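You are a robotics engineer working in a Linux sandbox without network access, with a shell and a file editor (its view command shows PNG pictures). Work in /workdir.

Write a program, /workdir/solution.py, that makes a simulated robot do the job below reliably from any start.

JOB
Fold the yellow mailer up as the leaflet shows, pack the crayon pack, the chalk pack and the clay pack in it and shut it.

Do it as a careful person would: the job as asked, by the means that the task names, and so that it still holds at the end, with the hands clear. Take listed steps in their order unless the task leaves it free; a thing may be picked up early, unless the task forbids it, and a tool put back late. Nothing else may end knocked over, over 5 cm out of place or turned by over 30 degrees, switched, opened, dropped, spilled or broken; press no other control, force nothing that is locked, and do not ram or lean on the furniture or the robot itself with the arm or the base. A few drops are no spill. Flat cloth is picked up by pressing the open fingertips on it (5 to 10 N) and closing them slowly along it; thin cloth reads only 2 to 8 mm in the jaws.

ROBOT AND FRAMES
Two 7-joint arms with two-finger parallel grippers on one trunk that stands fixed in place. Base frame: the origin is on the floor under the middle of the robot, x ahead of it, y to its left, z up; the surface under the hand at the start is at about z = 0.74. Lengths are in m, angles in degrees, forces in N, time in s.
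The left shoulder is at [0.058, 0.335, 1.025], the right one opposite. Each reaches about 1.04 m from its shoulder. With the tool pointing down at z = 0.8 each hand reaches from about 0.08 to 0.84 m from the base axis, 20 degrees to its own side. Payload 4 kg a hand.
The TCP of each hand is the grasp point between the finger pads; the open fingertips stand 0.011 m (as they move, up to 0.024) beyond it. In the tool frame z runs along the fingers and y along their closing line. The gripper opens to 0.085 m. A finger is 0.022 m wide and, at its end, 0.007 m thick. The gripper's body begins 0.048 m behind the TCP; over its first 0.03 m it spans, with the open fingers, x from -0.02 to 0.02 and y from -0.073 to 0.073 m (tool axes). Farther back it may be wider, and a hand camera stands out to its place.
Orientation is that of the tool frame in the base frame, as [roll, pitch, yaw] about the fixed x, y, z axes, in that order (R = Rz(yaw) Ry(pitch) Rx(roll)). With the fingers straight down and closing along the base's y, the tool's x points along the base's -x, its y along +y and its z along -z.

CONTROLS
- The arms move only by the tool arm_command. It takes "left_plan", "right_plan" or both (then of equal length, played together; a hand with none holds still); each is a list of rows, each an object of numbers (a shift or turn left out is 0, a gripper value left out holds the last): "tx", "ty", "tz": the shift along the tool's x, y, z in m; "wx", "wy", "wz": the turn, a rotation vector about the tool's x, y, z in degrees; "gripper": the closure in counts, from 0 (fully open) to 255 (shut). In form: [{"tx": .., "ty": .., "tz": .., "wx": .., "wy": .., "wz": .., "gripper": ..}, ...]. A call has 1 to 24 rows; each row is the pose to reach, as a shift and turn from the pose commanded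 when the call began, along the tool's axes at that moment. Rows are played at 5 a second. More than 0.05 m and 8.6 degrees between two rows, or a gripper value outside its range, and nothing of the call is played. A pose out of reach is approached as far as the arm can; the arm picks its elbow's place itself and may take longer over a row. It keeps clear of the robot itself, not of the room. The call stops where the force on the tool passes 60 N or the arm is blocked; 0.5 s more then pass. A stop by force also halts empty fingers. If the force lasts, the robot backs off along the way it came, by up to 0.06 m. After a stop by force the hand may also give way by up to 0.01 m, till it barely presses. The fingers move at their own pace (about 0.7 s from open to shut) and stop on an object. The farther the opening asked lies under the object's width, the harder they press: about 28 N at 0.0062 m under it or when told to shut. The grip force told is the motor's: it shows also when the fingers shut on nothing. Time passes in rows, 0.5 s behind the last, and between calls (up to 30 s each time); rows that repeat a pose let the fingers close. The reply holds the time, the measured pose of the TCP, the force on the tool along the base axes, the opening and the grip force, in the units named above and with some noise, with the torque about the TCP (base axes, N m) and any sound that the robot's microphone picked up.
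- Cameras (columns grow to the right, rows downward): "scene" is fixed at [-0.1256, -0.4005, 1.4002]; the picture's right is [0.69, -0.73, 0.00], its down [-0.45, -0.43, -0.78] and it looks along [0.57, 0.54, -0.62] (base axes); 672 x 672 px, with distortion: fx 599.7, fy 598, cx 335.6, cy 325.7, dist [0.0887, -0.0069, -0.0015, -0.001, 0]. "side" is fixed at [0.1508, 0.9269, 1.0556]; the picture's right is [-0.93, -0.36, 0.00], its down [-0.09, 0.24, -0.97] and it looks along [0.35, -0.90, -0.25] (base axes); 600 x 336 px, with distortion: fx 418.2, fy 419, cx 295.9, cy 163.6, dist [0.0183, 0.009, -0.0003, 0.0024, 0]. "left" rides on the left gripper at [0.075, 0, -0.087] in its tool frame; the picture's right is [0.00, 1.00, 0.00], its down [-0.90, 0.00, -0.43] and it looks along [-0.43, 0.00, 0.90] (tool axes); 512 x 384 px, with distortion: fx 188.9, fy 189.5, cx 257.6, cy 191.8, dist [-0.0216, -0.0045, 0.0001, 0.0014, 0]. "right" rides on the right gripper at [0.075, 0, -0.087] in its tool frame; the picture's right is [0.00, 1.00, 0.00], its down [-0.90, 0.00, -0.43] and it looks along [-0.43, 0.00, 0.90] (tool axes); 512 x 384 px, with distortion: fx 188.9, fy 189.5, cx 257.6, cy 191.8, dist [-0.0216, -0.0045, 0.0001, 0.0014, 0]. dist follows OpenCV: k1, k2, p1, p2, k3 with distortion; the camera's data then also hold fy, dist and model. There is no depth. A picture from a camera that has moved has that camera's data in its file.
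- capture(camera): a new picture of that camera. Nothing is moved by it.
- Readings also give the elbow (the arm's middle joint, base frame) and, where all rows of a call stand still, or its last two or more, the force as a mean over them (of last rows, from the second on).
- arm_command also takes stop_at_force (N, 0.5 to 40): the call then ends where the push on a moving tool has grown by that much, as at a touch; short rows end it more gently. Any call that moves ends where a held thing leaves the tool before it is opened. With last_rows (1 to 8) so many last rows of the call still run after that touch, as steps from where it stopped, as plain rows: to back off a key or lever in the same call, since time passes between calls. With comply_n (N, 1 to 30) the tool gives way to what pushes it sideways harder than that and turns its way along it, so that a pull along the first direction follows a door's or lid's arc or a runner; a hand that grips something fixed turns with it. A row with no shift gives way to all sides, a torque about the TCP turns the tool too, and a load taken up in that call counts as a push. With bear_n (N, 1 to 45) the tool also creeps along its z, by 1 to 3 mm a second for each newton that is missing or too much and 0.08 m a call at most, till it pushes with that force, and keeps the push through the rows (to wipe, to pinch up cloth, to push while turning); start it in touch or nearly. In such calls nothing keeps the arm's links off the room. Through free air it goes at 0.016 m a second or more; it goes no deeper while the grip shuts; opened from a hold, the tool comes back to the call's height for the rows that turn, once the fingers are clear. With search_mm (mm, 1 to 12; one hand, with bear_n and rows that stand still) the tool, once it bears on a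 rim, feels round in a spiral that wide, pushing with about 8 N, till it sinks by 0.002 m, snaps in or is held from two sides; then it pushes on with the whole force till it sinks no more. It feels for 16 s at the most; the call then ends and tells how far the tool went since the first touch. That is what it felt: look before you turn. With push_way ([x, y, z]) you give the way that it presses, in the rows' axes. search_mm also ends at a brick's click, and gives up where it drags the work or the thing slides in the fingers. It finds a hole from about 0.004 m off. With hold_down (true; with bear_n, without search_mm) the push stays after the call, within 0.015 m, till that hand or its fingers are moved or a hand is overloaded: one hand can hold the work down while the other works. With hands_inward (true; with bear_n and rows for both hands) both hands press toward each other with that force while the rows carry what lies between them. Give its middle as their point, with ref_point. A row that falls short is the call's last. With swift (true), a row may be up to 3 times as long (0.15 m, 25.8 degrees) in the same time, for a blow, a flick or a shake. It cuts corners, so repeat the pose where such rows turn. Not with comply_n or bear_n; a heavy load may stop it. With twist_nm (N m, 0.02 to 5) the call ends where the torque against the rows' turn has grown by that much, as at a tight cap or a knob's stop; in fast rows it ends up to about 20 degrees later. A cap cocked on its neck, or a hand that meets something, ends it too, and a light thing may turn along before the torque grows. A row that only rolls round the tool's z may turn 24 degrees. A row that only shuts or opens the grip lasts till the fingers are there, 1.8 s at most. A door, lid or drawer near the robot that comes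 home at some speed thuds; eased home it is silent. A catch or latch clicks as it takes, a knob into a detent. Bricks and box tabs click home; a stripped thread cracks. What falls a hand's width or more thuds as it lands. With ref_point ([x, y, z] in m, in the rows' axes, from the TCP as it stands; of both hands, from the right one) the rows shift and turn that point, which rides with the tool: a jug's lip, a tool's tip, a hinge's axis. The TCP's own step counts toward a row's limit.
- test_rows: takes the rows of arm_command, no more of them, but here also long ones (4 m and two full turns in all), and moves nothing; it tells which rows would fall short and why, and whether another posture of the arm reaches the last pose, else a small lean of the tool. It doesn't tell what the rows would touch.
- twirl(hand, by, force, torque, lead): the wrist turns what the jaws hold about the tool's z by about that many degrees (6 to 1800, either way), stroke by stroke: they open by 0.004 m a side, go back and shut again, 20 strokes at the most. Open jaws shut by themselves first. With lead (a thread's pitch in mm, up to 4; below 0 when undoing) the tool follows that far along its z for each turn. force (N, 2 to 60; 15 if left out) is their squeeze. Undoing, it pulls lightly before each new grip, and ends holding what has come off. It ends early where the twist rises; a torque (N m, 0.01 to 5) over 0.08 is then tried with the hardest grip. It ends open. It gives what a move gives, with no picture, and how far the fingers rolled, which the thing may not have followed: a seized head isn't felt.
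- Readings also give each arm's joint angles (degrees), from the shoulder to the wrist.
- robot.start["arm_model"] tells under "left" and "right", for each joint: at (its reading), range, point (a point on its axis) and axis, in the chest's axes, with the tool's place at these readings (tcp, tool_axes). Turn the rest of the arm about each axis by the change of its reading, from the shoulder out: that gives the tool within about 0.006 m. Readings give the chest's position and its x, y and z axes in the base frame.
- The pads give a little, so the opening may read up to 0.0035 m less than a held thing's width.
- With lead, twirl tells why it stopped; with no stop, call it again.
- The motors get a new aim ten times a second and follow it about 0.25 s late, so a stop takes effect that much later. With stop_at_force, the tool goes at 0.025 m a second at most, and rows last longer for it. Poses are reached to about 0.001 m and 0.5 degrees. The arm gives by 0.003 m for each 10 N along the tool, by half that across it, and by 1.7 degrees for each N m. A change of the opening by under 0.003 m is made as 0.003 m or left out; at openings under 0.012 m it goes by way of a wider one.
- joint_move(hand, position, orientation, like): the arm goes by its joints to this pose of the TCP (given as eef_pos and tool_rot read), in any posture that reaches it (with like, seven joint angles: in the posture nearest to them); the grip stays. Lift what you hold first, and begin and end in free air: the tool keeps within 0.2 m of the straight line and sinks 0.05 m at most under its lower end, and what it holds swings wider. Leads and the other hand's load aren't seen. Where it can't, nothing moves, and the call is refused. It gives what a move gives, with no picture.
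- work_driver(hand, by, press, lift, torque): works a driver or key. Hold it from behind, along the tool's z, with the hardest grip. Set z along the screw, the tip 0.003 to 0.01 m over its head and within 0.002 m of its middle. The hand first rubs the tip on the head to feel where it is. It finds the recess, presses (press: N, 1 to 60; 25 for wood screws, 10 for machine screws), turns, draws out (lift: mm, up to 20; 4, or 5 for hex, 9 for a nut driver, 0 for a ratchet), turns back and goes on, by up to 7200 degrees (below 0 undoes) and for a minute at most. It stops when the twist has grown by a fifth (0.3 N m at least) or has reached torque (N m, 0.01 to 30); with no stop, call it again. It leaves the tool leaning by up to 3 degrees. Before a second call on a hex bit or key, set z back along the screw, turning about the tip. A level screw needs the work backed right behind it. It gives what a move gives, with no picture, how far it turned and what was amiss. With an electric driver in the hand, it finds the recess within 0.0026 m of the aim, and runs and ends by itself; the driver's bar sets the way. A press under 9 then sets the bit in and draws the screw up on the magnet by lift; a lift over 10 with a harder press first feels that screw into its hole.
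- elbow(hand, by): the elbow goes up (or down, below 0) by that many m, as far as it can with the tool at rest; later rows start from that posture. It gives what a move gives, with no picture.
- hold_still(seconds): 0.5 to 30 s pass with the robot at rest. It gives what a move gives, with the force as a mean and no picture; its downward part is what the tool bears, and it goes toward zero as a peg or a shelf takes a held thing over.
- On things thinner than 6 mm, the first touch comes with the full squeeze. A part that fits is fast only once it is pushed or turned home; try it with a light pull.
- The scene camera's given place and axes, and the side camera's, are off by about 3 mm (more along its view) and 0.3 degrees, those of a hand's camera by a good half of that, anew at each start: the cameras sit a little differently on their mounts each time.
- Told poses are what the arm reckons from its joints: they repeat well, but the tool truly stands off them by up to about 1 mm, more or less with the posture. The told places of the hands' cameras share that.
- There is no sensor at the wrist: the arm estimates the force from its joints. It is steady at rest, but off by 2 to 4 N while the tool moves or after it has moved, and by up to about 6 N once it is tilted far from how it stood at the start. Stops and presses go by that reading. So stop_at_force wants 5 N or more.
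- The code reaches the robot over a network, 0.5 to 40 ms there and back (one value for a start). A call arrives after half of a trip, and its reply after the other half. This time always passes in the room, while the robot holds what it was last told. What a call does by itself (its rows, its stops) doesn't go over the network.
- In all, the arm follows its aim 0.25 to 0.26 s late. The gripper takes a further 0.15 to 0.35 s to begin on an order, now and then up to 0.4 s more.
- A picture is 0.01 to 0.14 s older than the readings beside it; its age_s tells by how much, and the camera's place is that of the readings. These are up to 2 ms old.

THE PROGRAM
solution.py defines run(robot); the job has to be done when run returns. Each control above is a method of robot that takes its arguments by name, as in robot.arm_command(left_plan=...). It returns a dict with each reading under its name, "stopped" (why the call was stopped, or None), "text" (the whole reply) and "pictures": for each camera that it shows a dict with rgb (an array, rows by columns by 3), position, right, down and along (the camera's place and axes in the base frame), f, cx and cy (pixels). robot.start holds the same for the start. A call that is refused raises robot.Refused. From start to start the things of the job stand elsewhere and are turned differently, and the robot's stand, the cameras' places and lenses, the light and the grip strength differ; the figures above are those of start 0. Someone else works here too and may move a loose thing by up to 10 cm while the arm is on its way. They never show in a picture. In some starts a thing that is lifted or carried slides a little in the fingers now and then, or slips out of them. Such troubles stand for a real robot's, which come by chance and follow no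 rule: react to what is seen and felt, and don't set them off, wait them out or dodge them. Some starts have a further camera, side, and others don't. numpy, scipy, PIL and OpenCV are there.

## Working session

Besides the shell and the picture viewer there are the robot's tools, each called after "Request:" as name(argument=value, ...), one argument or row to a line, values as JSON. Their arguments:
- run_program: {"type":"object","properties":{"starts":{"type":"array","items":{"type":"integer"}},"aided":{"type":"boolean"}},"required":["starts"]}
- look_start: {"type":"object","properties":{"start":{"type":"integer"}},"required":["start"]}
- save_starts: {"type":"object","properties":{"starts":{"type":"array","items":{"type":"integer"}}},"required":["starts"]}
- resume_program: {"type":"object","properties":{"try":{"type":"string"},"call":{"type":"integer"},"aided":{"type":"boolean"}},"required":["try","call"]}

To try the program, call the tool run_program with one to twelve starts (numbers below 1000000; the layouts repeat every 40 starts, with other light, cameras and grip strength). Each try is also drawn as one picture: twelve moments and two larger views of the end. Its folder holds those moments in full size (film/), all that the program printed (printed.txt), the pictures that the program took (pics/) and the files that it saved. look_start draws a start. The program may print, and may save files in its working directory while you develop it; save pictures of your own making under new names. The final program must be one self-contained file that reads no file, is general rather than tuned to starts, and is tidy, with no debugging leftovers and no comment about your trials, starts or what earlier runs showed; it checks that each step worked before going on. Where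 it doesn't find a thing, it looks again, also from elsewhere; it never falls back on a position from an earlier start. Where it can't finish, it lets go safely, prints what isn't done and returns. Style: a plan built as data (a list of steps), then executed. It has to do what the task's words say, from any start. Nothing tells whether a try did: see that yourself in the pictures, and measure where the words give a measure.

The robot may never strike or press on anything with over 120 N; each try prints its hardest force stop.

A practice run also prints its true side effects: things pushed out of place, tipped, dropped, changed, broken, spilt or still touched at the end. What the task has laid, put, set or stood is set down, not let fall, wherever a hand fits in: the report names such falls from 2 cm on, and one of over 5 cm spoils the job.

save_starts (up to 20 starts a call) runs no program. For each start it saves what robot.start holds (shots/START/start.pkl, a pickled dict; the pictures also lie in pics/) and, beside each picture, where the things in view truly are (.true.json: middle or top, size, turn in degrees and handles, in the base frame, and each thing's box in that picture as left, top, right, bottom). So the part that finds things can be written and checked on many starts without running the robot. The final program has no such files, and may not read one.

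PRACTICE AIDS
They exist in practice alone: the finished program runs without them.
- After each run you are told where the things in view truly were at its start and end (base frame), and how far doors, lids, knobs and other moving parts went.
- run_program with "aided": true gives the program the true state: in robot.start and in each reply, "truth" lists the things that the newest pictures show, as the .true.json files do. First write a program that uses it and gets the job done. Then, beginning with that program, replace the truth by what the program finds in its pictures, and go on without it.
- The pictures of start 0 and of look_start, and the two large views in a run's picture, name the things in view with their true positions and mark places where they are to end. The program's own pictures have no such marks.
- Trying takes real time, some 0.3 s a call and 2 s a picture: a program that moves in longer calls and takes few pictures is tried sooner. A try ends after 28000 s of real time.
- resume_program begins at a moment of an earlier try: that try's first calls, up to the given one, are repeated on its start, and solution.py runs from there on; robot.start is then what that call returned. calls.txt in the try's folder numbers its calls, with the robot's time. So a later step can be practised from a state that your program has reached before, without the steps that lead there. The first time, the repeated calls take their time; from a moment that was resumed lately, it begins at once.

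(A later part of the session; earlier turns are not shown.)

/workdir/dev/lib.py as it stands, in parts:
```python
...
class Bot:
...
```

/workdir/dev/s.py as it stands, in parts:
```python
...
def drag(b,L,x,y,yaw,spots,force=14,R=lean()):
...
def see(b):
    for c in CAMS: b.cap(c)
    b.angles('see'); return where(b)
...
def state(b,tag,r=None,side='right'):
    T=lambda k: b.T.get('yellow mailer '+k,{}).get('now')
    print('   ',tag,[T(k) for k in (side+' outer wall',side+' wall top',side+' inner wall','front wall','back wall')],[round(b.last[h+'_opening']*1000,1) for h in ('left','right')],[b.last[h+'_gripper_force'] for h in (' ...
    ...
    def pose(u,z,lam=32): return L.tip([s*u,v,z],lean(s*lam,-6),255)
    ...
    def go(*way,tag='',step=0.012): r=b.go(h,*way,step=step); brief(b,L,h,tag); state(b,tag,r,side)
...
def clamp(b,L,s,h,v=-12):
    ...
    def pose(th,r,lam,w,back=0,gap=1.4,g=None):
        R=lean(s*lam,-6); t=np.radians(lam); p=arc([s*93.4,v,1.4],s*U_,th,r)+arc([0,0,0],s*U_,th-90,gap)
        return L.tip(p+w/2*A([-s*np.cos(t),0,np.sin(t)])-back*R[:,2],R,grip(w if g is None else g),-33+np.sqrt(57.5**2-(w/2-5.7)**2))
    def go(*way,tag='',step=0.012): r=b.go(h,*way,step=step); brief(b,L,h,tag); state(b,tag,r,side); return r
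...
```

```bash
cd /workdir; cat dev/lib.py
```

```text
import time, json, pickle
import numpy as np, cv2
from scipy.spatial.transform import Rotation as Rot, Slerp
from PIL import Image
np.set_printoptions(precision=4, suppress=True, linewidth=200)
A=np.array
def unit(v): v=A(v,float); return v/np.linalg.norm(v)
def rot(axis,deg): return Rot.from_rotvec(unit(axis)*np.radians(deg)).as_matrix()
def frame(z,x):
    z=unit(z); x=A(x,float); x=unit(x-z*(x@z)); return np.stack([x,np.cross(z,x),z],1)
DOWN=np.diag([-1.,1,-1])
class Bot:
    def __init__(s,robot):
        s.r=robot; s.last=robot.start; s.cmd={}; s.T={}; s.n=0; s.shown={}
        for h in ('left','right'): s.sync(h)
        s.absorb(robot.start)
    def absorb(s,rep):
        s.last={**s.last,**rep}
        tr=rep.get('truth')
        if tr:
            for t in (tr['things'] if isinstance(tr,dict) else tr): s.T[t['name']]=t
            s.fresh=[t['name'] for t in (tr['things'] if isinstance(tr,dict) else tr)]
        return rep
    def meas(s,h): return A(s.last[h+'_eef_pos'],float),Rot.from_euler('xyz',s.last[h+'_tool_rot'],degrees=True).as_matrix()
    def force(s,h): return A(s.last[h+'_ft_force'],float)
    def sync(s,h): s.cmd[h]=s.meas(h)
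    def rows(s,h,poses):
        p0,R0=s.cmd[h]; out=[]
        for p,R,g in poses:
            t=R0.T@(p-p0); w=np.degrees(Rot.from_matrix(R0.T@R).as_rotvec())
            row=dict(tx=t[0],ty=t[1],tz=t[2],wx=w[0],wy=w[1],wz=w[2]); row={k:float(v) for k,v in row.items()}
            if g is not None: row['gripper']=float(g)
            out.append(row)
        return out
    def play(s,plans,**kw):
        n=max(len(v) for v in plans.values())
        plans={h:v+[v[-1]]*(n-len(v)) for h,v in plans.items()}
        for i in range(0,n,20):
            part={h:v[i:i+20] for h,v in plans.items()}
            rep=s.absorb(s.r.arm_command(**{h+'_plan':s.rows(h,v) for h,v in part.items()},**kw))
            for h,v in part.items(): s.cmd[h]=v[-1][:2]
            for h in part:
                if np.linalg.norm(s.meas(h)[0]-s.cmd[h][0])>0.015+0.0008*np.linalg.norm(s.force(h)) and not rep['stopped']:
                    raise RuntimeError('short '+h+' '+' | '.join(l for l in rep['text'].split('\n') if not l.startswith(('left_e','right_e','chest','left_ft','right_ft'))))
            if rep['stopped']:
                print('STOP',rep['stopped'])
                for h in part: s.sync(h)
                if 'held thing' in rep['stopped']:
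                    k=i+int(rep['stopped'].split('row ')[1].split()[0])-1
                    return s.play({h:v[k:] for h,v in plans.items()},**kw)
                break
        return rep
    def dense(s,h,way,step=0.04,turn=8.):
        p0,R0=s.cmd[h]; out=[]
        for w in way:
            p,R=A(w[0],float),w[1]; g=w[2] if len(w)>2 else None
            rv=Rot.from_matrix(R0.T@R).as_rotvec()
            n=max(1,int(np.ceil(max(np.linalg.norm(p-p0)/step,np.degrees(np.linalg.norm(rv))/turn)-1e-6)))
            for k in range(1,n+1): out.append((p0+(p-p0)*k/n,R0@Rot.from_rotvec(rv*k/n).as_matrix(),g))
            p0,R0=p,R
        return out
    def go(s,h,*way,step=0.04,turn=8.,**kw): return s.play({h:s.dense(h,way,step,turn)},**kw)
    def go2(s,L,R,step=0.04,turn=8.,**kw): return s.play({'left':s.dense('left',L,step,turn),'right':s.dense('right',R,step,turn)},**kw)
    def cap(s,c):
        return s.absorb(s.r.capture(camera=c))['pictures'][c]
    def show(s,tag,h=None):
        for k in ([h] if h else ['left','right']):
            p,R=s.meas(k); print(f"[{s.last['time']:.1f}] {tag} {k}: p",p,'err',(p-s.cmd[k][0])*1000,'F',s.force(k),'open',s.last[k+'_opening'],'q',s.last[k+'_joint angles'])
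    def angles(s,tag="",skip=getattr(np,"SKIP",())):
        m=s.T['yellow mailer']
        print(f"[{s.last['time']:.1f}] {tag}",m['centre'],m['yaw'],m['tilt'],{k[14:]:t['now'] for k,t in s.T.items() if 'now' in t and k in s.fresh and abs(t['now']-s.shown.get(k,0))>1.5}); s.shown.update({k:t['now'] for k,t in s.T.items() if 'now' in t and k in s.fresh and abs(t['now']-s.shown.get(k,0))>1.5})
    def box(s):
        m=s.T['yellow mailer']; return A([m['centre'][0],m['centre'][1],0.74]),rot([0,0,1],m['yaw'])
def support(R,d,half=(11,7)):
    """offset (mm) from the tip's middle to the tip's farthest point along d"""
    d=A(d,float); o=np.zeros(3)
    for k in (0,1):
        c=R[:,k]@d
        if abs(c)>1e-3: o+=np.sign(c)*half[k]*R[:,k]
    return o
class Loc:
    def __init__(s,o,B): s.o=o; s.B=B
    def tip(s,p,R,g=None,reach=24): return (s.o+s.B@(A(p,float)-R[:,2]*reach)/1000,s.B@R,g)
    def low(s,p,R,g=None):
        p=A(p,float); return s.tip(p-[0,0,support(R,[0,0,-1])[2]],R,g)
def lean(u=0,v=0,spin=0):
    """local tool frame: wrist leans toward +u by u deg and toward +v by v deg; spin 0: camera toward -v; spin 90: camera toward +u"""
    return rot([0,1,0],u)@rot([1,0,0],-v)@rot([0,0,1],spin)@frame([0,0,-1],[0,-1,0])
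def brief(b,L,h,tag):
    p,R=b.meas(h); t=L.B.T@(p+R[:,2]*0.024-L.o)*1000
    print(f"[{b.last['time']:.1f}] {tag} {h[0]} tip",t.round(1),'err',(L.B.T@(p-b.cmd[h][0])*1000).round(1),'F',(L.B.T@b.force(h)).round(1))
def where(b):
    """box frame from the truth, refined over the pivots that are fixed to the floor"""
    m=b.T['yellow mailer']; P=[[0,0]]; Q=[m['centre'][:2]]
    K={'back wall':(0,49),'front wall':(0,-49),'right outer wall':(93.4,0),'left outer wall':(-93.4,0)}
    for k,p in K.items():
        if 'yellow mailer '+k in b.fresh: P.append(p); Q.append(b.T['yellow mailer '+k]['pivot'][:2])
    P=A(P)/1000; Q=A(Q); B=rot([0,0,1],m['yaw'])
    c=(Q-P@B[:2,:2].T).mean(0)
    return Loc(A([c[0],c[1],0.74]),B)
def press(b,L,h,u,v,R,force=35,z0=40):
    b.go(h,L.low([u,v,z0],R,255),L.low([u,v,10],R))
    b.go(h,*[L.low([u,v,2.7-force/3.1],R)]*2,step=0.005); brief(b,L,h,'hold')
def corner(L,p,R,d,g=None):
    """pose with the tip's edge that faces d at p"""
    return L.tip(A(p,float)-11*np.sign(R[:,0]@d)*R[:,0],R,g)
def give(R,F): return R@(A([.72,.72,.31])*(R.T@A(F,float)))
def hold(b,L,h,u,v,R,force=40,z0=40,pre=(0,0)):
    """press on the card at (u,v) with a straight-down force"""
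    want=A([pre[0],pre[1],-force],float); p=A([u,v,3.5])
    b.go(h,L.low([u,v,z0],R,255),L.low(p+[0,0,4],R))
    f0=L.B.T@b.force(h); off=give(R,want)
    b.go(h,L.low(p,R),L.low(p+off,R),L.low(p+off,R),step=0.008)
    miss=want+(L.B.T@b.force(h)-f0)
    if np.linalg.norm(miss)>5: off=off+give(R,miss); b.go(h,*[L.low(p+off,R)]*2)
    brief(b,L,h,'hold'); b.back=getattr(b,'back',{}); b.back[h]=[L.low(p,R),L.low(p+[0,0,8],R)]
def snap(b,tag='',**k):
    if hasattr(type(b.r),'snap'): b.r.snap(tag,**k)
U_,V_,Z_=np.eye(3)
def nose(L,p,R,d,g=None):
    """pose with the corner of the shut fingertips that leads along d at p"""
    return L.tip(A(p,float)-support(R,d),R,g)
def tipat(b,L,h):
    p,R=b.meas(h); return L.B.T@(p+R[:,2]*0.024-L.o)*1000
def arc(hinge,out,th,r):
    t=np.radians(th); return A(hinge,float)+r*(np.cos(t)*A(out,float)+np.sin(t)*Z_)
def edge_lift(b,L,h,o,hinge,out,r,spot,Rh,N=22,to=42):
    """hand o holds the card down at spot; hand h lifts a flat flap by friction on its edge; True if the finger kept it"""
    out=A(out,float); R=lean(); half=11 if out[1] else 7; H=A(hinge,float)
    def e(th): return arc([0,0,0],out,th,1)
    def tip(p): return L.tip(p+half*out,R,255)
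    def both(a,c,**k): return b.go2(*((a,c) if h=='left' else (c,a)),**k)
    p=H+r*out
    both([tip(p+8*out+60*Z_)],[L.low([*spot,60],Rh,255)])
    b.go(h,tip(p+8*out+10*Z_)); hold(b,L,o,*spot,Rh,min(48,2.1*N),z0=10); f0=L.B.T@b.force(h); held=b.cmd[o]
    brace=(held[0]+L.B@give(Rh,0.45*N*out)/1000,held[1])
    def felt(th): return (L.B.T@b.force(h)-f0)@e(th)
    down=(3+6*max(0,out[1]))*Z_
    b.go(h,tip(p+8*out-1.5*Z_),tip(p-2*Z_),step=0.006)
    p=p+give(R,-N*out)-down
    b.play({h:b.dense(h,[tip(p)],0.004),o:b.dense(o,[brace],0.004*0.45)}); b.go(h,tip(p)); brief(b,L,h,f'edge N {felt(0):.1f}')
    th=0; kept=True
    while th<to-3 and kept:
        step=min(6 if th<16 else 12,to-th); fix=np.clip(0.6*(N-felt(th)),-4,4)
        way=[p+r*(e(t)-e(th))+give(R,-N*(e(t)-e(th))-fix*e(t)) for t in np.linspace(th,th+step,int(np.ceil(step/3))+1)[1:]]
        b.go(h,*map(tip,way)); p=way[-1]; q=tipat(b,L,h)-half*out-H; th=max(0,np.degrees(np.arctan2(q[2],q@out)))
        kept=felt(th)>N/3; print(f"   th {th:.1f} r {np.linalg.norm(q):.1f} N {felt(th):.1f} T {-felt(th+90):.1f}",{k[14:]:t['now'] for k,t in b.T.items() if abs(t.get('now',0))>0.5 and k in b.fresh})
    q=H+q
    b.play({h:b.dense(h,[tip(q)],0.006),o:b.dense(o,[held],0.003)})
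    b.go(h,tip(q+8*out-3*Z_),tip(H+(r+14)*out+(q[2]-6)*Z_+8*Z_*(not kept)),tip(H+(r+14)*out+70*Z_),step=0.02); b.go(o,*b.back[o],L.low([*spot,60],Rh)); b.angles('released')
    return kept
```

```bash
cd /workdir; cat dev/s.py; cat v/m.py; cat tools/mk.sh tools/p.sh tools/go.sh
```

```text
def front_wall(b,L):
    Rh=lean(-22,28); U=40; R=lean(20,-8)
    b.go2([L.low([12,2,60],Rh,255)],[L.low([U,-135,70],R,255)])
    hold(b,L,'left',12,2,Rh,40,z0=10,pre=(0,-4))
    def at(th,r,dz=0): return nose(L,arc([U,-49,1.4],-V_,th,r)+dz*Z_,R,V_-0.5*Z_)
    b.go('right',at(17,72,-13))
    b.go('right',*[at(t,r,dz) for t,r,dz in ((17,62,-13),(17,52,-13),(24,52,-14),(31,52,-15),(40,53,-16),(50,53,-16),(60,54,-15),(70,54,-13),(80,55,-11))],step=0.01); brief(b,L,'right','80'); b.angles()
    b.go('right',*[at(t,47) for t in (90,100,110,120,130,140,148,155,160,160)]); brief(b,L,'right',160); b.angles()
    b.go('right',*[at(t,47) for t in range(150,55,-10)],at(60,70,30)); b.angles('released')
    b.go('left',*b.back['left'],L.low([12,2,90],Rh))
    b.go2([L.low([-40,120,120],lean())],[L.low([130,-90,130],lean(20,0)),L.low([160,0,130],lean(35,0))])
def back_wall(b,L):
    Rh=lean(35,0); Rv=lean(); U=55; d=A([0,-1,0])
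    b.go('right',L.low([138,2,40],Rh)); hold(b,L,'right',138,2,Rh,35); b.cap('left'); b.angles(); L=where(b)
    def at(th,r,dz=0,dv=0,R=Rv): t=np.radians(th); return corner(L,[U,49+r*np.cos(t)+dv,r*np.sin(t)+dz],R,d)
    b.go('left',at(4.5,216,100),at(4.5,216,10)); b.go('left',at(4.5,214,-15),at(4.5,202,-15),*[at(t,201,-15) for t in (8,12,16,20)],step=0.008); brief(b,L,'left','20'); b.angles()
    b.go('left',*[at(t,201,-15) for t in np.arange(24,57,4)]); brief(b,L,'left','56'); b.angles(); snap(b)
    b.go('left',*[at(t,201,-15) for t in np.arange(50,25,-6)],at(22,215,-15),at(22,228,-15)); b.angles('released')
    b.go('left',at(21,215,-68,8.5),at(21,201,-68,8.5),step=0.015);
    b.go('left',*[at(t,201,-68+(t-21)*0.08,8.5) for t in np.linspace(21,85,15)[1:]]); brief(b,L,'left',85); b.angles(); snap(b)
    b.go('left',*[at(t,138) for t in range(85,128,7)]); b.angles()
    Rb=lean(0,18); b.go('left',at(126,110),at(126,80,R=Rb),at(126,52,R=Rb),step=0.015); brief(b,L,'left','in'); b.angles(); snap(b)
    for t in (138,147,153):
        b.go('left',*[at(t,52,R=Rb)]*2,step=0.005); brief(b,L,'left',t); b.angles()
    snap(b)
    b.go('left',*[at(t,52,R=Rb) for t in range(145,119,-8)],at(110,70,R=Rb),*[at(t,105,R=Rb) for t in range(100,59,-8)],step=0.02); b.angles('released'); snap(b)
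    b.go2([L.low([0,150,250],Rv),L.low([-160,-40,250],Rv)],b.back['right']+[L.low([170,0,120],Rv)])

TIP=A([(x,y,z) for x in (-11,11) for y,z in ((-7,0),(7,0),(-12,-6),(12,-6))],float)
def reach(R,d): return (TIP@R.T@d).max()
def ear(b,L,h,s,f,wall):
    """s: +1 right, f: +1 back"""
    w=arc([0,0,0],f*V_,wall,1); n=arc([0,0,0],f*V_,wall+90,1); H=A([s*90,f*49,1.4])
    leans=[(0,50,12),(35,48,2),(70,38,-12),(110,30,-16),(170,26,-18)] if f>0 else [(0,28,-15),(90,28,-5),(170,26,0)]
    def at(th,r=36,dz=0,more=0):
        t=np.radians(th); e=s*np.cos(t)*U_+np.sin(t)*n; d=-s*np.sin(t)*U_+np.cos(t)*n
        a,lu,lv=A(leans).T; R=lean(s*np.interp(th,a,lu),np.interp(th,a,lv),np.interp(th,[35,110],[12,0])*(s<0<f))
        p=H+15*w+r*e-d*(reach(R,d)+1.4-more); p[2]=np.interp(th,[0,90,180],[16,19,16])+dz
        return L.tip(p,R,255)
    if f>0: b.go(h,at(-10,80,90,-12),at(-10,70,15,-14),at(-10,38,0,-14),step=0.04)
    else: b.go(h,at(-10,35,90,-48),at(-10,35,0,-44),at(-10,35,0,-12),step=0.04)
    snap(b,'',views=((-90+s*70,20),))
    for a,c in ((-20,60),(60,130),(130,180)):
        b.go(h,*[at(t,more=np.interp(t,[0,120,180],[0,2,4])) for t in np.arange(a+10,c+1,10)]); brief(b,L,h,c); b.angles(); snap(b,c,views=((-90+s*40,45),))
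    b.go(h,*[at(t) for t in range(165,69,-15)],at(70,40,10,-4),at(70,70,90,-4)); b.angles('released')
def ears(b,L,first=0):
    T=lambda k: b.T['yellow mailer '+k]['now']
    for s,h,o in ((1,'right','left'),(-1,'left','right'))[first:]:
        Rh=lean(-s*6,-10); u=-s*28; L=where(b)
        b.go2(*[[L.low([u,-20,130],Rh,255)],[L.low([s*170,-70,130],lean(s*25,0),255)]][::s])
        hold(b,L,o,u,0,Rh,42,z0=60)
        ear(b,where(b),h,s,-1,T('front wall')); ear(b,where(b),h,s,1,T('back wall'))
        b.go(o,*b.back[o],L.low([u,-20,130],Rh))
def park(b,L): b.go2([L.low([-160,-40,250],lean(),255)],[L.low([160,-40,250],lean(),255)])
def drag(b,L,x,y,yaw,spots,force=14,R=lean()):
    yaw0=np.degrees(np.arctan2(L.B[1,0],L.B[0,0])); o=A([x,y,0.74]); o=L.o+1.15*(o-L.o); yaw=yaw0+1.2*(yaw-yaw0)
    def both(M,z): return [[M.low([*p,z],R,255)] for p in spots]
    b.go2(*both(L,120)); b.go2(*both(L,10)); b.go2(*both(L,2.8-force*.31),step=0.006); brief(b,L,'left','drag'); brief(b,L,'right','drag')
    n=int(max(np.linalg.norm(o-L.o)/0.012,abs(yaw-yaw0)/4))+2; P=[[],[]]
    for k in range(1,n+1):
        M=Loc(L.o+(o-L.o)*k/n,rot(Z_,yaw0+(yaw-yaw0)*k/n))
        for q,w in zip(P,both(M,2.8-force*.31)): q+=w
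    b.go2(*P); brief(b,M,'left','dragged'); brief(b,M,'right','dragged'); b.angles()
    b.go2(*both(M,10),step=0.008); b.go2(*both(M,120))
def see(b):
    for c in CAMS: b.cap(c)
    b.angles('see'); return where(b)
def lifts(b):
    for s,h,o in ((1,'right','left'),(-1,'left','right')):
        L=see(b); edge_lift(b,L,h,o,[s*156,0,0],s*U_,60.7,(s*132,0),lean(-s*30,0),16,48)
    L=see(b); edge_lift(b,L,'left','right',[-12,202.5,0],V_,54,(10,180),lean(38,0),24,46)
    front_lift(b)
def front_lift(b):
    L=see(b); b.go2([L.low([-100,100,120],lean())],[L.low([120,-40,120],lean())])
    for N in (26,28,30):
        if edge_lift(b,see(b),'right','left',[24,-49,0],-V_,58.5,(20,2),lean(-24,28),N,42): break
def grip(w): return float(np.clip(255*(1-w/85.2),0,255))
def floor_hold(b,L,s,force=36):
    """the hand that is not on side s holds the floor"""
    o='left' if s>0 else 'right'; Rh=lean(-s*7,-10); u=-s*32
    b.go2(*[[L.low([u,-35,130],Rh,255)],[L.low([s*190,-50,150],lean(s*20,0),255)]][::s])
    hold(b,L,o,u,-14,Rh,force,z0=60)
    return lambda: b.go(o,*b.back[o],L.low([u,-35,130],Rh))
def walls_up(b,L,s,h):
    R=lean(s*20,0)
    b.go(h,L.tip([s*100,-120,110],R),L.tip([s*68,-115,38],R)); b.go(h,L.tip([s*68,-57,38],R),step=0.015); b.angles('front in')
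    b.go(h,L.tip([s*68,-78,38],R),step=0.004); b.go(h,L.tip([s*68,-90,100],R),L.tip([s*190,-50,170],R)); b.angles('front')
    b.go(h,L.tip([s*215,60,170],R),L.tip([s*205,160,130],R),L.tip([s*122,160,98],R))
    b.go(h,L.tip([s*122,100,98],R),L.tip([s*122,55,108],R),step=0.02); b.angles('back in'); snap(b,'',views=((-20,20),))
    b.go(h,L.tip([s*122,100,104],R),step=0.008); b.go(h,L.tip([s*215,100,140],R),L.tip([s*215,0,150],R)); b.angles('back')
def state(b,tag,r=None,side='right'):
    T=lambda k: b.T.get('yellow mailer '+k,{}).get('now')
    print('   ',tag,[T(k) for k in (side+' outer wall',side+' wall top',side+' inner wall','front wall','back wall')],[round(b.last[h+'_opening']*1000,1) for h in ('left','right')],[b.last[h+'_gripper_force'] for h in ('left','right')],*(told(r) if r else ()))
def pinch(b,L,s,o,wall,aim=86):
    """hand o takes both ears on side -s by their tips and draws them down"""
    R=lean(0,-10); u=-s*90; z0=21
    def at(z,g=None): return L.tip([u,0.5,z],R,g)
    b.go(o,at(100,grip(22)),at(65)); b.go(o,at(z0),step=0.02); r=b.go(o,*[at(z0,254)]*7); b.cap('scene'); state(b,'pinched',r)
    want=tipat(b,L,o)[2]-(aim-wall)/1.15; z=z0-4
    for k in range(8):
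        left=tipat(b,L,o)[2]-want
        if left<0.8 or b.force(o)[2]>48: break
        z-=min(5,max(1.5,left)); r=b.go(o,at(z),step=0.002); brief(b,L,o,round(z,1)); b.cap('scene'); state(b,'',r)
    def free():
        q=tipat(b,L,o)[2]; b.go(o,at(q-1),step=0.004); b.go(o,*[at(q-1,grip(20))]*5); b.go(o,at(70),at(110))
    return free
def roll(b,L,s,h,v=-12):
    side='right' if s>0 else 'left'
    def pose(u,z,lam=32): return L.tip([s*u,v,z],lean(s*lam,-6),255)
    def at(th,al,r,lam=32):
        R=lean(s*lam,-6); d=arc([0,0,0],s*U_,al+90,1)
        return L.tip(arc(arc([s*93.4,v,1.4],s*U_,th,66),s*U_,al,r)-d*(reach(R,d)+1.4),R,255)
    def on(o,t,i,lam,deep=3,d=8):
        e=s*U_; p=arc(arc(arc([s*93.4,v,1.4],e,o,59.1),e,o+t,6.7),e,o+t+i,d); p=arc(p,e,o+t+i-90,1.4-deep)
        return L.tip(arc(p,e,180-lam,7),lean(s*lam,-6),255)
    def go(*way,tag='',step=0.012): r=b.go(h,*way,step=step); brief(b,L,h,tag); state(b,tag,r,side)
    b.go(h,pose(240,60),pose(236,6))
    go(*[pose(*p) for p in ((222,6),(218,9),(214,14),(209,19),(200,21),(185,22))],at(2,81,17),tag='in')
    go(at(10,90,16),at(20,100,16),at(32,112,15),at(45,125,15),at(60,140,16),at(75,155,17),at(86,166,18,26),tag=90)
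    go(*[pose(*p) for p in ((77,68,20),(75,62,18),(74,56,18))],tag='down',step=0.004)
    go(on(88,80,34,20),on(75,88,24,24),on(60,100,12,28,4),tag=60,step=0.005)
    go(on(48,112,2,32,6),tag=48,step=0.005)
    go(on(38,124,-8,35,8),tag=38,step=0.005)
    go(on(42,80,10,35,0),on(42,60,20,35,-8),L.tip([s*170,v,110],lean(s*35,-6)),tag='off',step=0.008)
def clamp(b,L,s,h,v=-12):
    side='right' if s>0 else 'left'
    def pose(th,r,lam,w,back=0,gap=1.4,g=None):
        R=lean(s*lam,-6); t=np.radians(lam); p=arc([s*93.4,v,1.4],s*U_,th,r)+arc([0,0,0],s*U_,th-90,gap)
        return L.tip(p+w/2*A([-s*np.cos(t),0,np.sin(t)])-back*R[:,2],R,grip(w if g is None else g),-33+np.sqrt(57.5**2-(w/2-5.7)**2))
    def go(*way,tag='',step=0.012): r=b.go(h,*way,step=step); brief(b,L,h,tag); state(b,tag,r,side); return r
    b.go(h,pose(30,58,55,52,60)); go(pose(30,56,55,52),tag=30)
    go(pose(50,52,48,50),pose(70,48,40,46),pose(88,42,30,40),tag=88)
    go(pose(90,38,20,32),pose(90,35,10,24),pose(90,26,3,19),tag=19,step=0.008)
    go(*[pose(90,25,0,12,g=3)]*2,*[pose(90,25,0,9.5,g=3)]*5,tag='grip')
    go(pose(90,-9,0,9.5,g=3),tag='slid',step=0.002)
    go(pose(90,5,0,9.5,g=3),*[pose(90,5,0,9.5,g=20)]*4,tag='open',step=0.005)
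    go(pose(90,80,0,9.5,g=20),*[pose(90,76,0,9.5,g=0)]*4,tag='over',step=0.02)
    def tip(z): return L.tip([s*89.5,v,z],lean(0,-6),255)
    for z in (58,51,45,40):
        if 'click' in go(*[tip(z)]*2,tag=z,step=0.003)['text']: break
    go(tip(z-3),tip(z-3),tip(70),step=0.004,tag='off'); b.go(h,tip(120))
def told(r): return [l for l in r['text'].split('\n') if not l.startswith(('left','right','chest','time','stop'))]
CAMS=('scene',)
CAMS=('scene','right')
def run(robot):
    b=Bot(robot); L=see(b); roll(b,L,1,'right')
    p,R=b.cmd['left']; b.go('left',(p+[0,0,0.025],R),step=0.008); b.sync('left'); b.go('left',L.low([-32,-25,100],lean(-7,-10)))
    L=see(b); T=lambda k: b.T['yellow mailer '+k]['now']
    free=pinch(b,L,1,'left',(T('front wall')+T('back wall'))/2); L=see(b); clamp(b,L,1,'right'); free(); see(b); state(b,'end')
cd /workdir; cat dev/lib.py dev/s.py v/m.py > solution.py; python3 -m py_compile solution.py
#!/bin/bash
# tools/p.sh [pattern-to-drop] [tail]: compact view of the last run's print
cd /workdir; d=$(ls -td runs/*/ | head -1); sed -e "s/'//g" -e 's/left /l./g;s/right /r./g;s/ wall//g;s/ flap//g;s/lid wing/wing/g;s/, 0.74[0-9]*\]/]/' $d/printed.txt | grep -v "${1:-^   th\| tip }" | cut -c1-190 | tail -${2:-60}
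#!/bin/bash
# usage: tools/go.sh START [lines]  : surrogate run of dev/lib.py+dev/s.py+v/m.py
cd /workdir; cat dev/lib.py dev/s.py v/m.py > v/t.py
python3 tools/sim.py $1 v/t.py 2>&1 | sed -e "s/'//g" -e 's/left /l./g;s/right /r./g;s/ wall//g;s/ flap//g;s/lid wing/wing/g;s/, 0.74[0-9]*\]/]/' | grep -v "${SKIP:- tip }" | cut -c1-200 | head -${2:-40}
```

```bash
cd /workdir
cut -c1-170 runs/049_start34/printed.txt | grep -v "^   th" | head -80; tail -45 runs/049_start34/calls.txt | cut -c1-100
```

```text
[258.9] see [0.428, 0.22, 0.741] -95.0 0 {'front wall': 74.6, 'left front ear': 90.8, 'left back ear': 90.3, 'back wall': 76.5, 'right front ear': 89.0, 'right back ear':
[263.5] in r tip [173.4 -12.3  19.2] err [ 0.9 -0.1  0.4] F [ 1.3 -0.9  1.7]
    in [6.2, 14.0, 50.4, 74.6, 76.5] [0.0, 0.0] [32.6, 31.2]
[266.7] 90 r tip [ 82.  -12.4  75.7] err [ 0.5 -0.3  0.3] F [ 2.2 -0.9  1.6]
    90 [94.6, 8.9, 32.9, 74.4, 76.2] [0.0, 0.0] [32.8, 31.7]
[268.6] down r tip [ 71.9 -12.6  62.2] err [-1.9 -0.6  6.1] F [ 1.1 -0.9  9.6]
    down [95.6, 67.8, 40.2, 73.1, 75.0] [0.0, 0.0] [33.4, 31.6]
[270.8] 60 r tip [ 99.6 -12.7  63.8] err [-2.4 -0.6  7. ] F [-0.3 -0.9 12.2]
    60 [69.0, 75.6, 30.6, 72.2, 74.8] [0.0, 0.0] [32.5, 31.3]
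[271.9] 48 r tip [110.1 -12.6  59.6] err [-1.4 -0.6 10. ] F [ 2.9 -1.9 20. ]
    48 [57.9, 93.3, 12.1, 72.2, 75.1] [0.0, 0.0] [33.2, 33.3]
[273.0] 38 r tip [118.7 -12.8  52.3] err [ 1.  -0.7 10.8] F [ 9.7 -1.4 22.1]
    38 [47.6, 120.9, -15.8, 72.2, 75.1] [0.0, 0.0] [32.9, 33.1]
[276.2] off r tip [169.5 -12.7 109.7] err [-0.6 -0.6 -0.3] F [-0.7 -1.   0.3]
    off [47.6, 60.4, 3.3, 72.2, 75.0] [0.0, 0.0] [32.6, 31.9]
[278.6] see [0.427, 0.221, 0.741] -95.0 0 {'front wall': 72.2, 'back wall': 74.8, 'right inner wall': 3.3, 'right wall top': 60.4, 'right outer wall': 45.8, 'tuck flap': 
    pinched [45.8, 60.4, 3.3, 72.2, 74.8] [2.8, 0.0] [37.7, 31.3]
[286.0] 12 l tip [-89.2   0.7  21.4] err [ 0.8 -0.1  9.4] F [-0.6 -2.9 19.9]
     [45.8, 60.4, 3.3, 73.2, 75.2] [2.8, 0.0] [38.1, 30.5]
[287.2] 7 l tip [-89.1   1.4  14.8] err [0.9 0.7 7.8] F [-1.  -2.4 16.9]
     [45.8, 60.4, 3.3, 81.0, 81.7] [2.8, 0.0] [38.3, 31.0]
[288.2] 3.2 l tip [-89.1   1.8  10.2] err [0.9 1.  7. ] F [ 0.6 -2.3 15.2]
     [45.8, 60.4, 3.3, 87.1, 87.2] [2.8, 0.0] [37.8, 31.3]
[288.2] see [0.427, 0.221, 0.741] -95.0 0 {'front wall': 87.2, 'back wall': 87.2, 'left inner wall': 18.2}
[291.4] 30 r tip [124.9 -12.2  47.4] err [-0.2 -0.5 -0.2] F [-3.  -0.5  1.6]
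    30 [50.5, 76.8, 5.4, 87.4, 87.5] [2.8, 52.2] [37.2, 0.2]
[293.3] 88 r tip [ 78.3 -12.6  51.9] err [ 0.1 -0.6 -0.3] F [-0.7  1.3  0.9]
    88 [86.7, 84.1, 8.5, 87.4, 87.5] [2.8, 40.3] [38.5, 0.5]
STOP stopped in row 6 (right hand): the held thing left the tool; the commanded pose is now the measured one
[296.4] 19 r tip [ 84.4 -12.4  32.3] err [-0.9 -0.4  4. ] F [ 2.1 -1.2  5.8]
    19 [90.4, 99.4, 59.0, 87.4, 87.5] [2.8, 19.9] [38.0, 3.7]
[298.3] grip r tip [ 86.3 -12.   32. ] err [-3.4  0.1  5.1] F [-1.  -1.6  6.8]
    grip [89.0, 96.0, 65.4, 87.4, 87.5] [3.2, 18.9] [38.3, 34.3]
[302.2] slid r tip [ 85.2 -11.2  28.5] err [-4.5  0.7 35.5] F [13.  -6.3 55.6]
    slid [89.7, 93.2, 68.3, 87.4, 87.5] [2.8, 19.9] [38.3, 39.4]
[304.7] open r tip [ 87.4 -12.    9.1] err [-2.4 -0.   2.2] F [-3.  -1.5  3.5]
    open [88.9, 84.3, 82.2, 87.5, 87.5] [3.2, 22.0] [37.5, 6.3]
STOP stopped in row 3 (right hand): the held thing left the tool; the commanded pose is now the measured one
[307.4] over r tip [ 90.  -11.9  77.5] err [-0.   0.2 -0.4] F [ 0.8 -1.5  1.3]
    over [50.3, 61.0, 42.8, 87.5, 87.5] [3.2, 0.0] [38.2, 32.8]
[309.5] 58 r tip [ 89.  -11.7  62.8] err [-0.4  0.3  4.8] F [ 1.7 -2.4  9.3]
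    58 [47.3, 71.5, 48.1, 87.5, 87.5] [2.8, 0.0] [37.3, 33.4]
[310.9] 51 r tip [ 88.4 -11.7  62.5] err [-0.8  0.2 11.5] F [ 3.4 -2.3 19. ]
    51 [47.8, 70.2, 49.5, 87.5, 87.5] [2.8, 0.0] [37.7, 32.5]
[312.0] 45 r tip [ 87.7 -11.6  62.1] err [-1.5  0.4 17.1] F [ 5.9 -3.2 28.7]
    45 [48.6, 67.3, 52.6, 87.5, 87.5] [2.8, 0.0] [37.8, 32.7]
[313.1] 40 r tip [ 86.9 -11.8  61.9] err [-2.2  0.2 21.9] F [ 6.8 -4.4 36.8]
    40 [49.6, 65.5, 54.5, 87.5, 87.5] [2.8, 0.0] [37.3, 33.3]
[315.9] off r tip [ 89.9 -12.2  70.3] err [ 0.4 -0.2  0.3] F [ 1.5 -2.1  0.3]
    off [48.0, 65.1, 46.9, 87.5, 87.5] [2.8, 0.0] [37.5, 33.2]
[321.0] see [0.427, 0.222, 0.741] -95.0 0 {'right inner wall': 42.7, 'right outer wall': 47.8}
    end [47.8, 60.8, 42.7, 74.6, 76.5] [19.9, 0.0] [0.0, 33.1]
189 261.0 s arm_command
190 263.5 s arm_command
191 266.7 s arm_command
192 268.6 s arm_command
193 270.8 s arm_command
194 271.9 s arm_command
195 273.0 s arm_command
196 276.2 s arm_command
197 277.5 s arm_command
198 278.6 s arm_command
199 278.7 s capture
200 278.7 s capture
201 280.6 s arm_command
202 281.9 s arm_command
203 284.4 s arm_command
204 284.5 s capture
205 286.0 s arm_command
206 286.1 s capture
207 287.2 s arm_command
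208 287.2 s capture
209 288.2 s arm_command
210 288.2 s capture
211 288.3 s capture
212 288.3 s capture
213 289.7 s arm_command
214 291.4 s arm_command
215 293.3 s arm_command
216 295.6 s arm_command
217 296.4 s arm_command
218 298.3 s arm_command
219 302.2 s arm_command
220 304.7 s arm_command
221 305.7 s arm_command
222 307.4 s arm_command
223 309.5 s arm_command
224 310.9 s arm_command
225 312.0 s arm_command
226 313.1 s arm_command
227 315.9 s arm_command
228 316.8 s arm_command
229 317.7 s arm_command
230 319.7 s arm_command
231 321.0 s arm_command
232 321.0 s capture
233 321.0 s capture
```

```bash
cd /workdir; for r in 039 040; do echo == $r; cut -c1-170 runs/${r}_start34/printed.txt | grep -v "^   th" | head -60; done; cat dev/old_side2.py; ls runs/040_start34
```

```text
== 039
[281.7] see [0.427, 0.221, 0.741] -95.0 0 {'right wall top': 77.8, 'left back ear': 91.1, 'left front ear': 90.2, 'right inner wall': 38.7, 'right front ear': 98.3, 'righ
[282.7] 88 r tip [ 75.5 -12.5  61.7] err [ 0.1 -0.6  1.9] F [-1.8 -0.2  3.5]
[282.7]  [0.427, 0.221, 0.741] -95.0 0 {'right inner wall': 36.4, 'right front ear': 89.3, 'right outer wall': 87.5, 'right back ear': 89.0}
0.0 31.1
[283.9] 75 r tip [ 86.8 -12.5  64.4] err [-1.3 -0.4  3.7] F [-2.4  0.7  7.1]
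[283.9]  [0.427, 0.221, 0.741] -95.0 0 {'right wall top': 74.0, 'right inner wall': 34.7, 'right front ear': 86.0, 'right outer wall': 77.0}
0.0 31.4
[285.2] 60 r tip [101.8 -12.8  62.8] err [-0.5 -0.8  5. ] F [1.5 0.3 9.2]
[285.2]  [0.427, 0.221, 0.741] -95.0 0 {'right wall top': 77.2, 'right inner wall': 32.5, 'right front ear': 82.0, 'right outer wall': 62.4}
0.0 31.8
[286.4] 48 r tip [113.  -12.8  58. ] err [ 0.6 -0.8  5.6] F [ 2.1 -3.2 11.5]
[286.4]  [0.427, 0.221, 0.741] -95.0 0 {'right wall top': 86.7, 'right inner wall': 25.5, 'right front ear': 77.9, 'right outer wall': 50.4}
0.0 31.3
[287.6] 38 r tip [121.5 -13.   51.7] err [ 1.5 -0.9  5.8] F [ 5.9 -1.9 12. ]
[287.6]  [0.427, 0.221, 0.741] -95.0 0 {'right wall top': 96.4, 'right inner wall': 18.6, 'right front ear': 73.3, 'right outer wall': 40.1}
0.0 33.3
[290.5] off r tip [170.4 -13.1 109.7] err [ 0.4 -1.  -0.3] F [-0.6  0.1 -0.4]
[290.5]  [0.427, 0.221, 0.741] -95.0 0 {'right wall top': 48.5, 'right inner wall': 23.7, 'left inner wall': 18.2, 'back wall': 84.3, 'front wall': 79.9}
0.0 31.3
[290.5] see [0.427, 0.221, 0.741] -95.0 0 {}
== 040
[290.5] see [0.427, 0.221, 0.741] -95.0 0 {'left back ear': 90.8, 'left front ear': 89.8, 'right inner wall': 23.7, 'right wall top': 48.5, 'left inner wall': 18.2, 'back
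[293.9] 30 r tip [125.8 -11.7  47.6] err [ 0.7 -0.1 -0. ] F [-2.9 -1.5  0.2]
    [45.1, 63.4, 27.6] 91.0 0.0522 0.0
[295.6] 88 r tip [ 79.2 -10.9  52.5] err [0.9 0.9 0.2] F [-0.3 -0.3  1.6]
    [86.0, 67.3, 28.7] 96.0 0.0403 0.3
[297.8] 24 r tip [ 83.4 -11.6  40. ] err [0.3 0.4 1.4] F [ 0.7 -2.3  2.6]
    [88.7, 80.2, 63.2] 143.4 0.0245 0.8
[298.9] 21 r tip [ 84.6 -11.2  32.4] err [0.4 0.8 2.1] F [ 3.7 -0.3  3.8]
    [88.7, 81.6, 76.8] 158.4 0.0206 2.5
STOP stopped in row 3 (right hand): the held thing left the tool; the commanded pose is now the measured one
[301.2] 21 r tip [ 84.2 -10.7  20.7] err [-0.1  1.3  1. ] F [ 5.  -0.5  2.7]
    [89.3, 79.7, 84.5] 164.2 0.0213 3.2
[303.1] 18 r tip [ 85.5 -11.3  20.2] err [-0.3  0.7  0.4] F [ 2.1 -0.6  0.2]
    [89.3, 79.6, 88.1] 167.7 0.0189 1.9
[305.1] 14.5 r tip [ 87.3 -11.1  20.1] err [0.5 0.9 0.3] F [ 3.  -1.4  1.1]
    [89.3, 73.7, 98.8] 172.5 0.0147 4.7
[307.2] 11 r tip [ 87.8 -11.   20.1] err [0.4 1.  0.3] F [ 4.6 -0.9  1.5]
    [89.8, 70.3, 106.2] 176.5 0.0119 4.1
[309.1] 7 r tip [ 88.8 -11.4  20.2] err [0.5 0.7 0.3] F [ 3.  -1.1  1.2]
    [90.1, 69.1, 111.0] 180.1 0.0091 7.9
[311.1] 3 r tip [ 89.  -11.6  20.2] err [-0.8  0.5  0.3] F [ 1.7 -1.4  2.2]
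    [90.0, 69.2, 110.9] 180.1 0.0091 23.5
[312.8] shut r tip [ 89.2 -11.5  20.3] err [-0.8  0.5  0.4] F [ 1.  -1.3  1.4]
    [90.0, 69.1, 111.0] 180.1 0.0091 42.7
[315.0] 10 r tip [ 90.2 -11.3  19.8] err [ 0.1  0.7 -0.1] F [ 3.5 -0.7  1.6]
    [90.0, 69.7, 110.4] 180.1 0.0091 14.1
[316.3] down r tip [ 90.  -11.4  19.7] err [-0.1  0.6  7.8] F [ 6.9 -2.4 14.7]
    [90.1, 69.8, 110.3] 180.1 0.0091 14.4
[318.9] open r tip [ 90.  -11.7  19.8] err [-0.   0.4  7.9] F [-0.6 -1.4  0.8]
    [89.3, 69.3, 102.2] 171.5 0.0203 0.2
[318.9] see [0.427, 0.221, 0.741] -95.0 0 {'right inner wall': 102.2, 'right wall top': 69.3, 'right outer wall': 89.3, 'right front ear': 89.2, 'right back ear': 89.3}
def side1(b,L,s,h):
    def pose(u,z,lam=32): return L.tip([s*u,0,z],lean(s*lam,0),255)
    def at(th,al,r,lam=32):
        R=lean(s*lam,0); d=arc([0,0,0],s*U_,al+90,1)
        return L.tip(arc(arc([s*93.4,0,1.4],s*U_,th,66),s*U_,al,r)-d*(reach(R,d)+1.4),R,255)
    V=dict(views=((-90,2),),span=240,at=(s*100,0,10),hide=('front wall',))
    b.go(h,pose(240,60),pose(236,4.8))
    b.go(h,*[pose(*p) for p in ((222,4.8),(218,8),(214,14),(209,19),(200,21),(185,22))],at(2,81,19),step=0.012); brief(b,L,h,0); b.angles(); snap(b,0,**V)
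    b.go(h,at(10,90,18),at(20,100,18),at(32,112,18),at(45,125,20),step=0.012); brief(b,L,h,45); b.angles(); snap(b,45,**V)
    b.go(h,at(60,140,22),at(75,155,24),at(90,172,26,26),step=0.012); brief(b,L,h,90); b.angles(); snap(b,90,**V)
    b.go(h,at(93,195,28,20),at(88,215,31,15),step=0.008); brief(b,L,h,220); b.angles(); snap(b,220,**V)
    b.go(h,pose(60,68,18),pose(72,85,25),pose(95,105),pose(140,120),step=0.015); b.angles('released'); snap(b,'rest',**V)
def side2(b,L,s,h):
    V=dict(views=((-90,2),),span=240,at=(s*100,0,10),hide=('front wall',))
    def pose(th,r,lam,w,back=0,gap=1.4):
        """the outer finger's pad edge on the outer wall, r from its crease"""
        R=lean(s*lam,0); t=np.radians(lam); p=arc([s*93.4,0,1.4],s*U_,th,r)+arc([0,0,0],s*U_,th-90,gap)
        return L.tip(p+w/2*A([-s*np.cos(t),0,np.sin(t)])-back*R[:,2],R,grip(w),-33+np.sqrt(57.5**2-(w/2-5.7)**2))
    b.go(h,pose(30,58,55,52,60)); snap(b,'in',**V); b.go(h,pose(30,56,55,52),step=0.015); brief(b,L,h,30); b.angles(); snap(b,30,**V)
    b.go(h,pose(50,52,48,52),pose(70,50,38,52),step=0.012); brief(b,L,h,70); b.angles(); snap(b,70,**V)
    b.go(h,pose(88,46,26,48),step=0.012); brief(b,L,h,90); b.angles(); snap(b,90,**V)
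    b.go(h,pose(90,34,12,38),pose(90,24,0,28),step=0.008); brief(b,L,h,'down'); b.angles(); snap(b,'down',**V)
    b.go(h,pose(90,24,0,18),pose(90,24,0,18),pose(90,24,0,18)); b.angles(); snap(b,18,**V)
    p=pose(90,24,0,9); r=b.go(h,*[(p[0],p[1],255)]*5); brief(b,L,h,'shut'); b.angles(); snap(b,'shut',**V); print(b.last[h+'_opening'],told(r))
    return pose
def pinch(b,L,s,o,force=30):
    """hand o takes both ears on side -s by their tips and draws them down"""
    R=lean(0,-10); u=-s*90
    def at(z,w=None): return L.low([u,1.5,z],R,None if w is None else grip(w))
    b.go(o,at(100,22),at(65)); b.go(o,at(17),step=0.02); r=b.go(o,*[at(17,0)]*5); b.angles('pinched'); print(b.last[o+'_opening'],*told(r))
    for z in (8,2,2.8-force*0.33): r=b.go(o,at(z),step=0.004); brief(b,L,o,z); b.angles(); print(*told(r),end='')
    snap(b,'',views=((-160,20),))
def home(b,L,s,o,v=-30):
    R=lean(-s*45,-8); V=dict(views=((-90,2),),span=300,at=(s*60,0,30),hide=('front wall',))
    def at(t,more=0):
        n=arc([0,0,0],s*U_,t-90+180,1)
        return L.tip(arc([s*86.7,v,60.5],s*U_,t,42)-n*(reach(R,n)+1.4-more),R,255)
    b.go(o,L.tip([-s*25,v,70],lean(-s*25,-10)),L.tip([s*15,v,85],R),at(180)); snap(b,'',**V)
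    for a,c,m in ((180,235,0),(235,255,0),(255,263,0),(263,270,0),(270,270,3),(270,270,7)):
        r=b.go(o,*[at(t,m) for t in np.linspace(a,c,5)[1:]],step=0.008); brief(b,L,o,c); b.angles(); print(*told(r),end='')
    snap(b,'',**V)
    b.go(o,at(250),L.tip([s*15,v,60],R),step=0.015); b.angles('pusher off')
calls.txt
film
film.png
pics
printed.txt
solution.py
```

```bash
cd /workdir; python3 - <<'E'
import re
s=open('dev/s.py').read()
a=s.index("    go(pose(90,38,20,32),pose(90,35,10,24)"); z=s.index("    go(pose(90,80,0,9.5,g=20)")
new='''    go(pose(90,34,20,38),pose(90,24,10,36),pose(90,13,2,35),tag=35,step=0.008)
    for w in (26,20,15,11): go(*[pose(90,13,0,w)]*3,tag=w)
    go(*[pose(90,13,0,9.5,g=6)]*4,tag='grip')
    go(pose(90,2,0,9.5,g=6),tag='slid',step=0.002)
    go(*[pose(90,2,0,9.5,g=3)]*3,pose(90,-11,0,9.5,g=3),tag='slid',step=0.003)
    go(pose(90,3,0,9.5,g=3),*[pose(90,3,0,9.5,g=20)]*4,tag='open',step=0.005)
'''
open('dev/s.py','w').write(s[:a]+new+s[z:])
open('v/m.py','w').write('''CAMS=('scene','right')
def run(robot):
    b=Bot(robot); L=see(b); clamp(b,L,1,'right'); see(b); state(b,'end')
''')
E
bash tools/mk.sh
```

```text
(no output)
```

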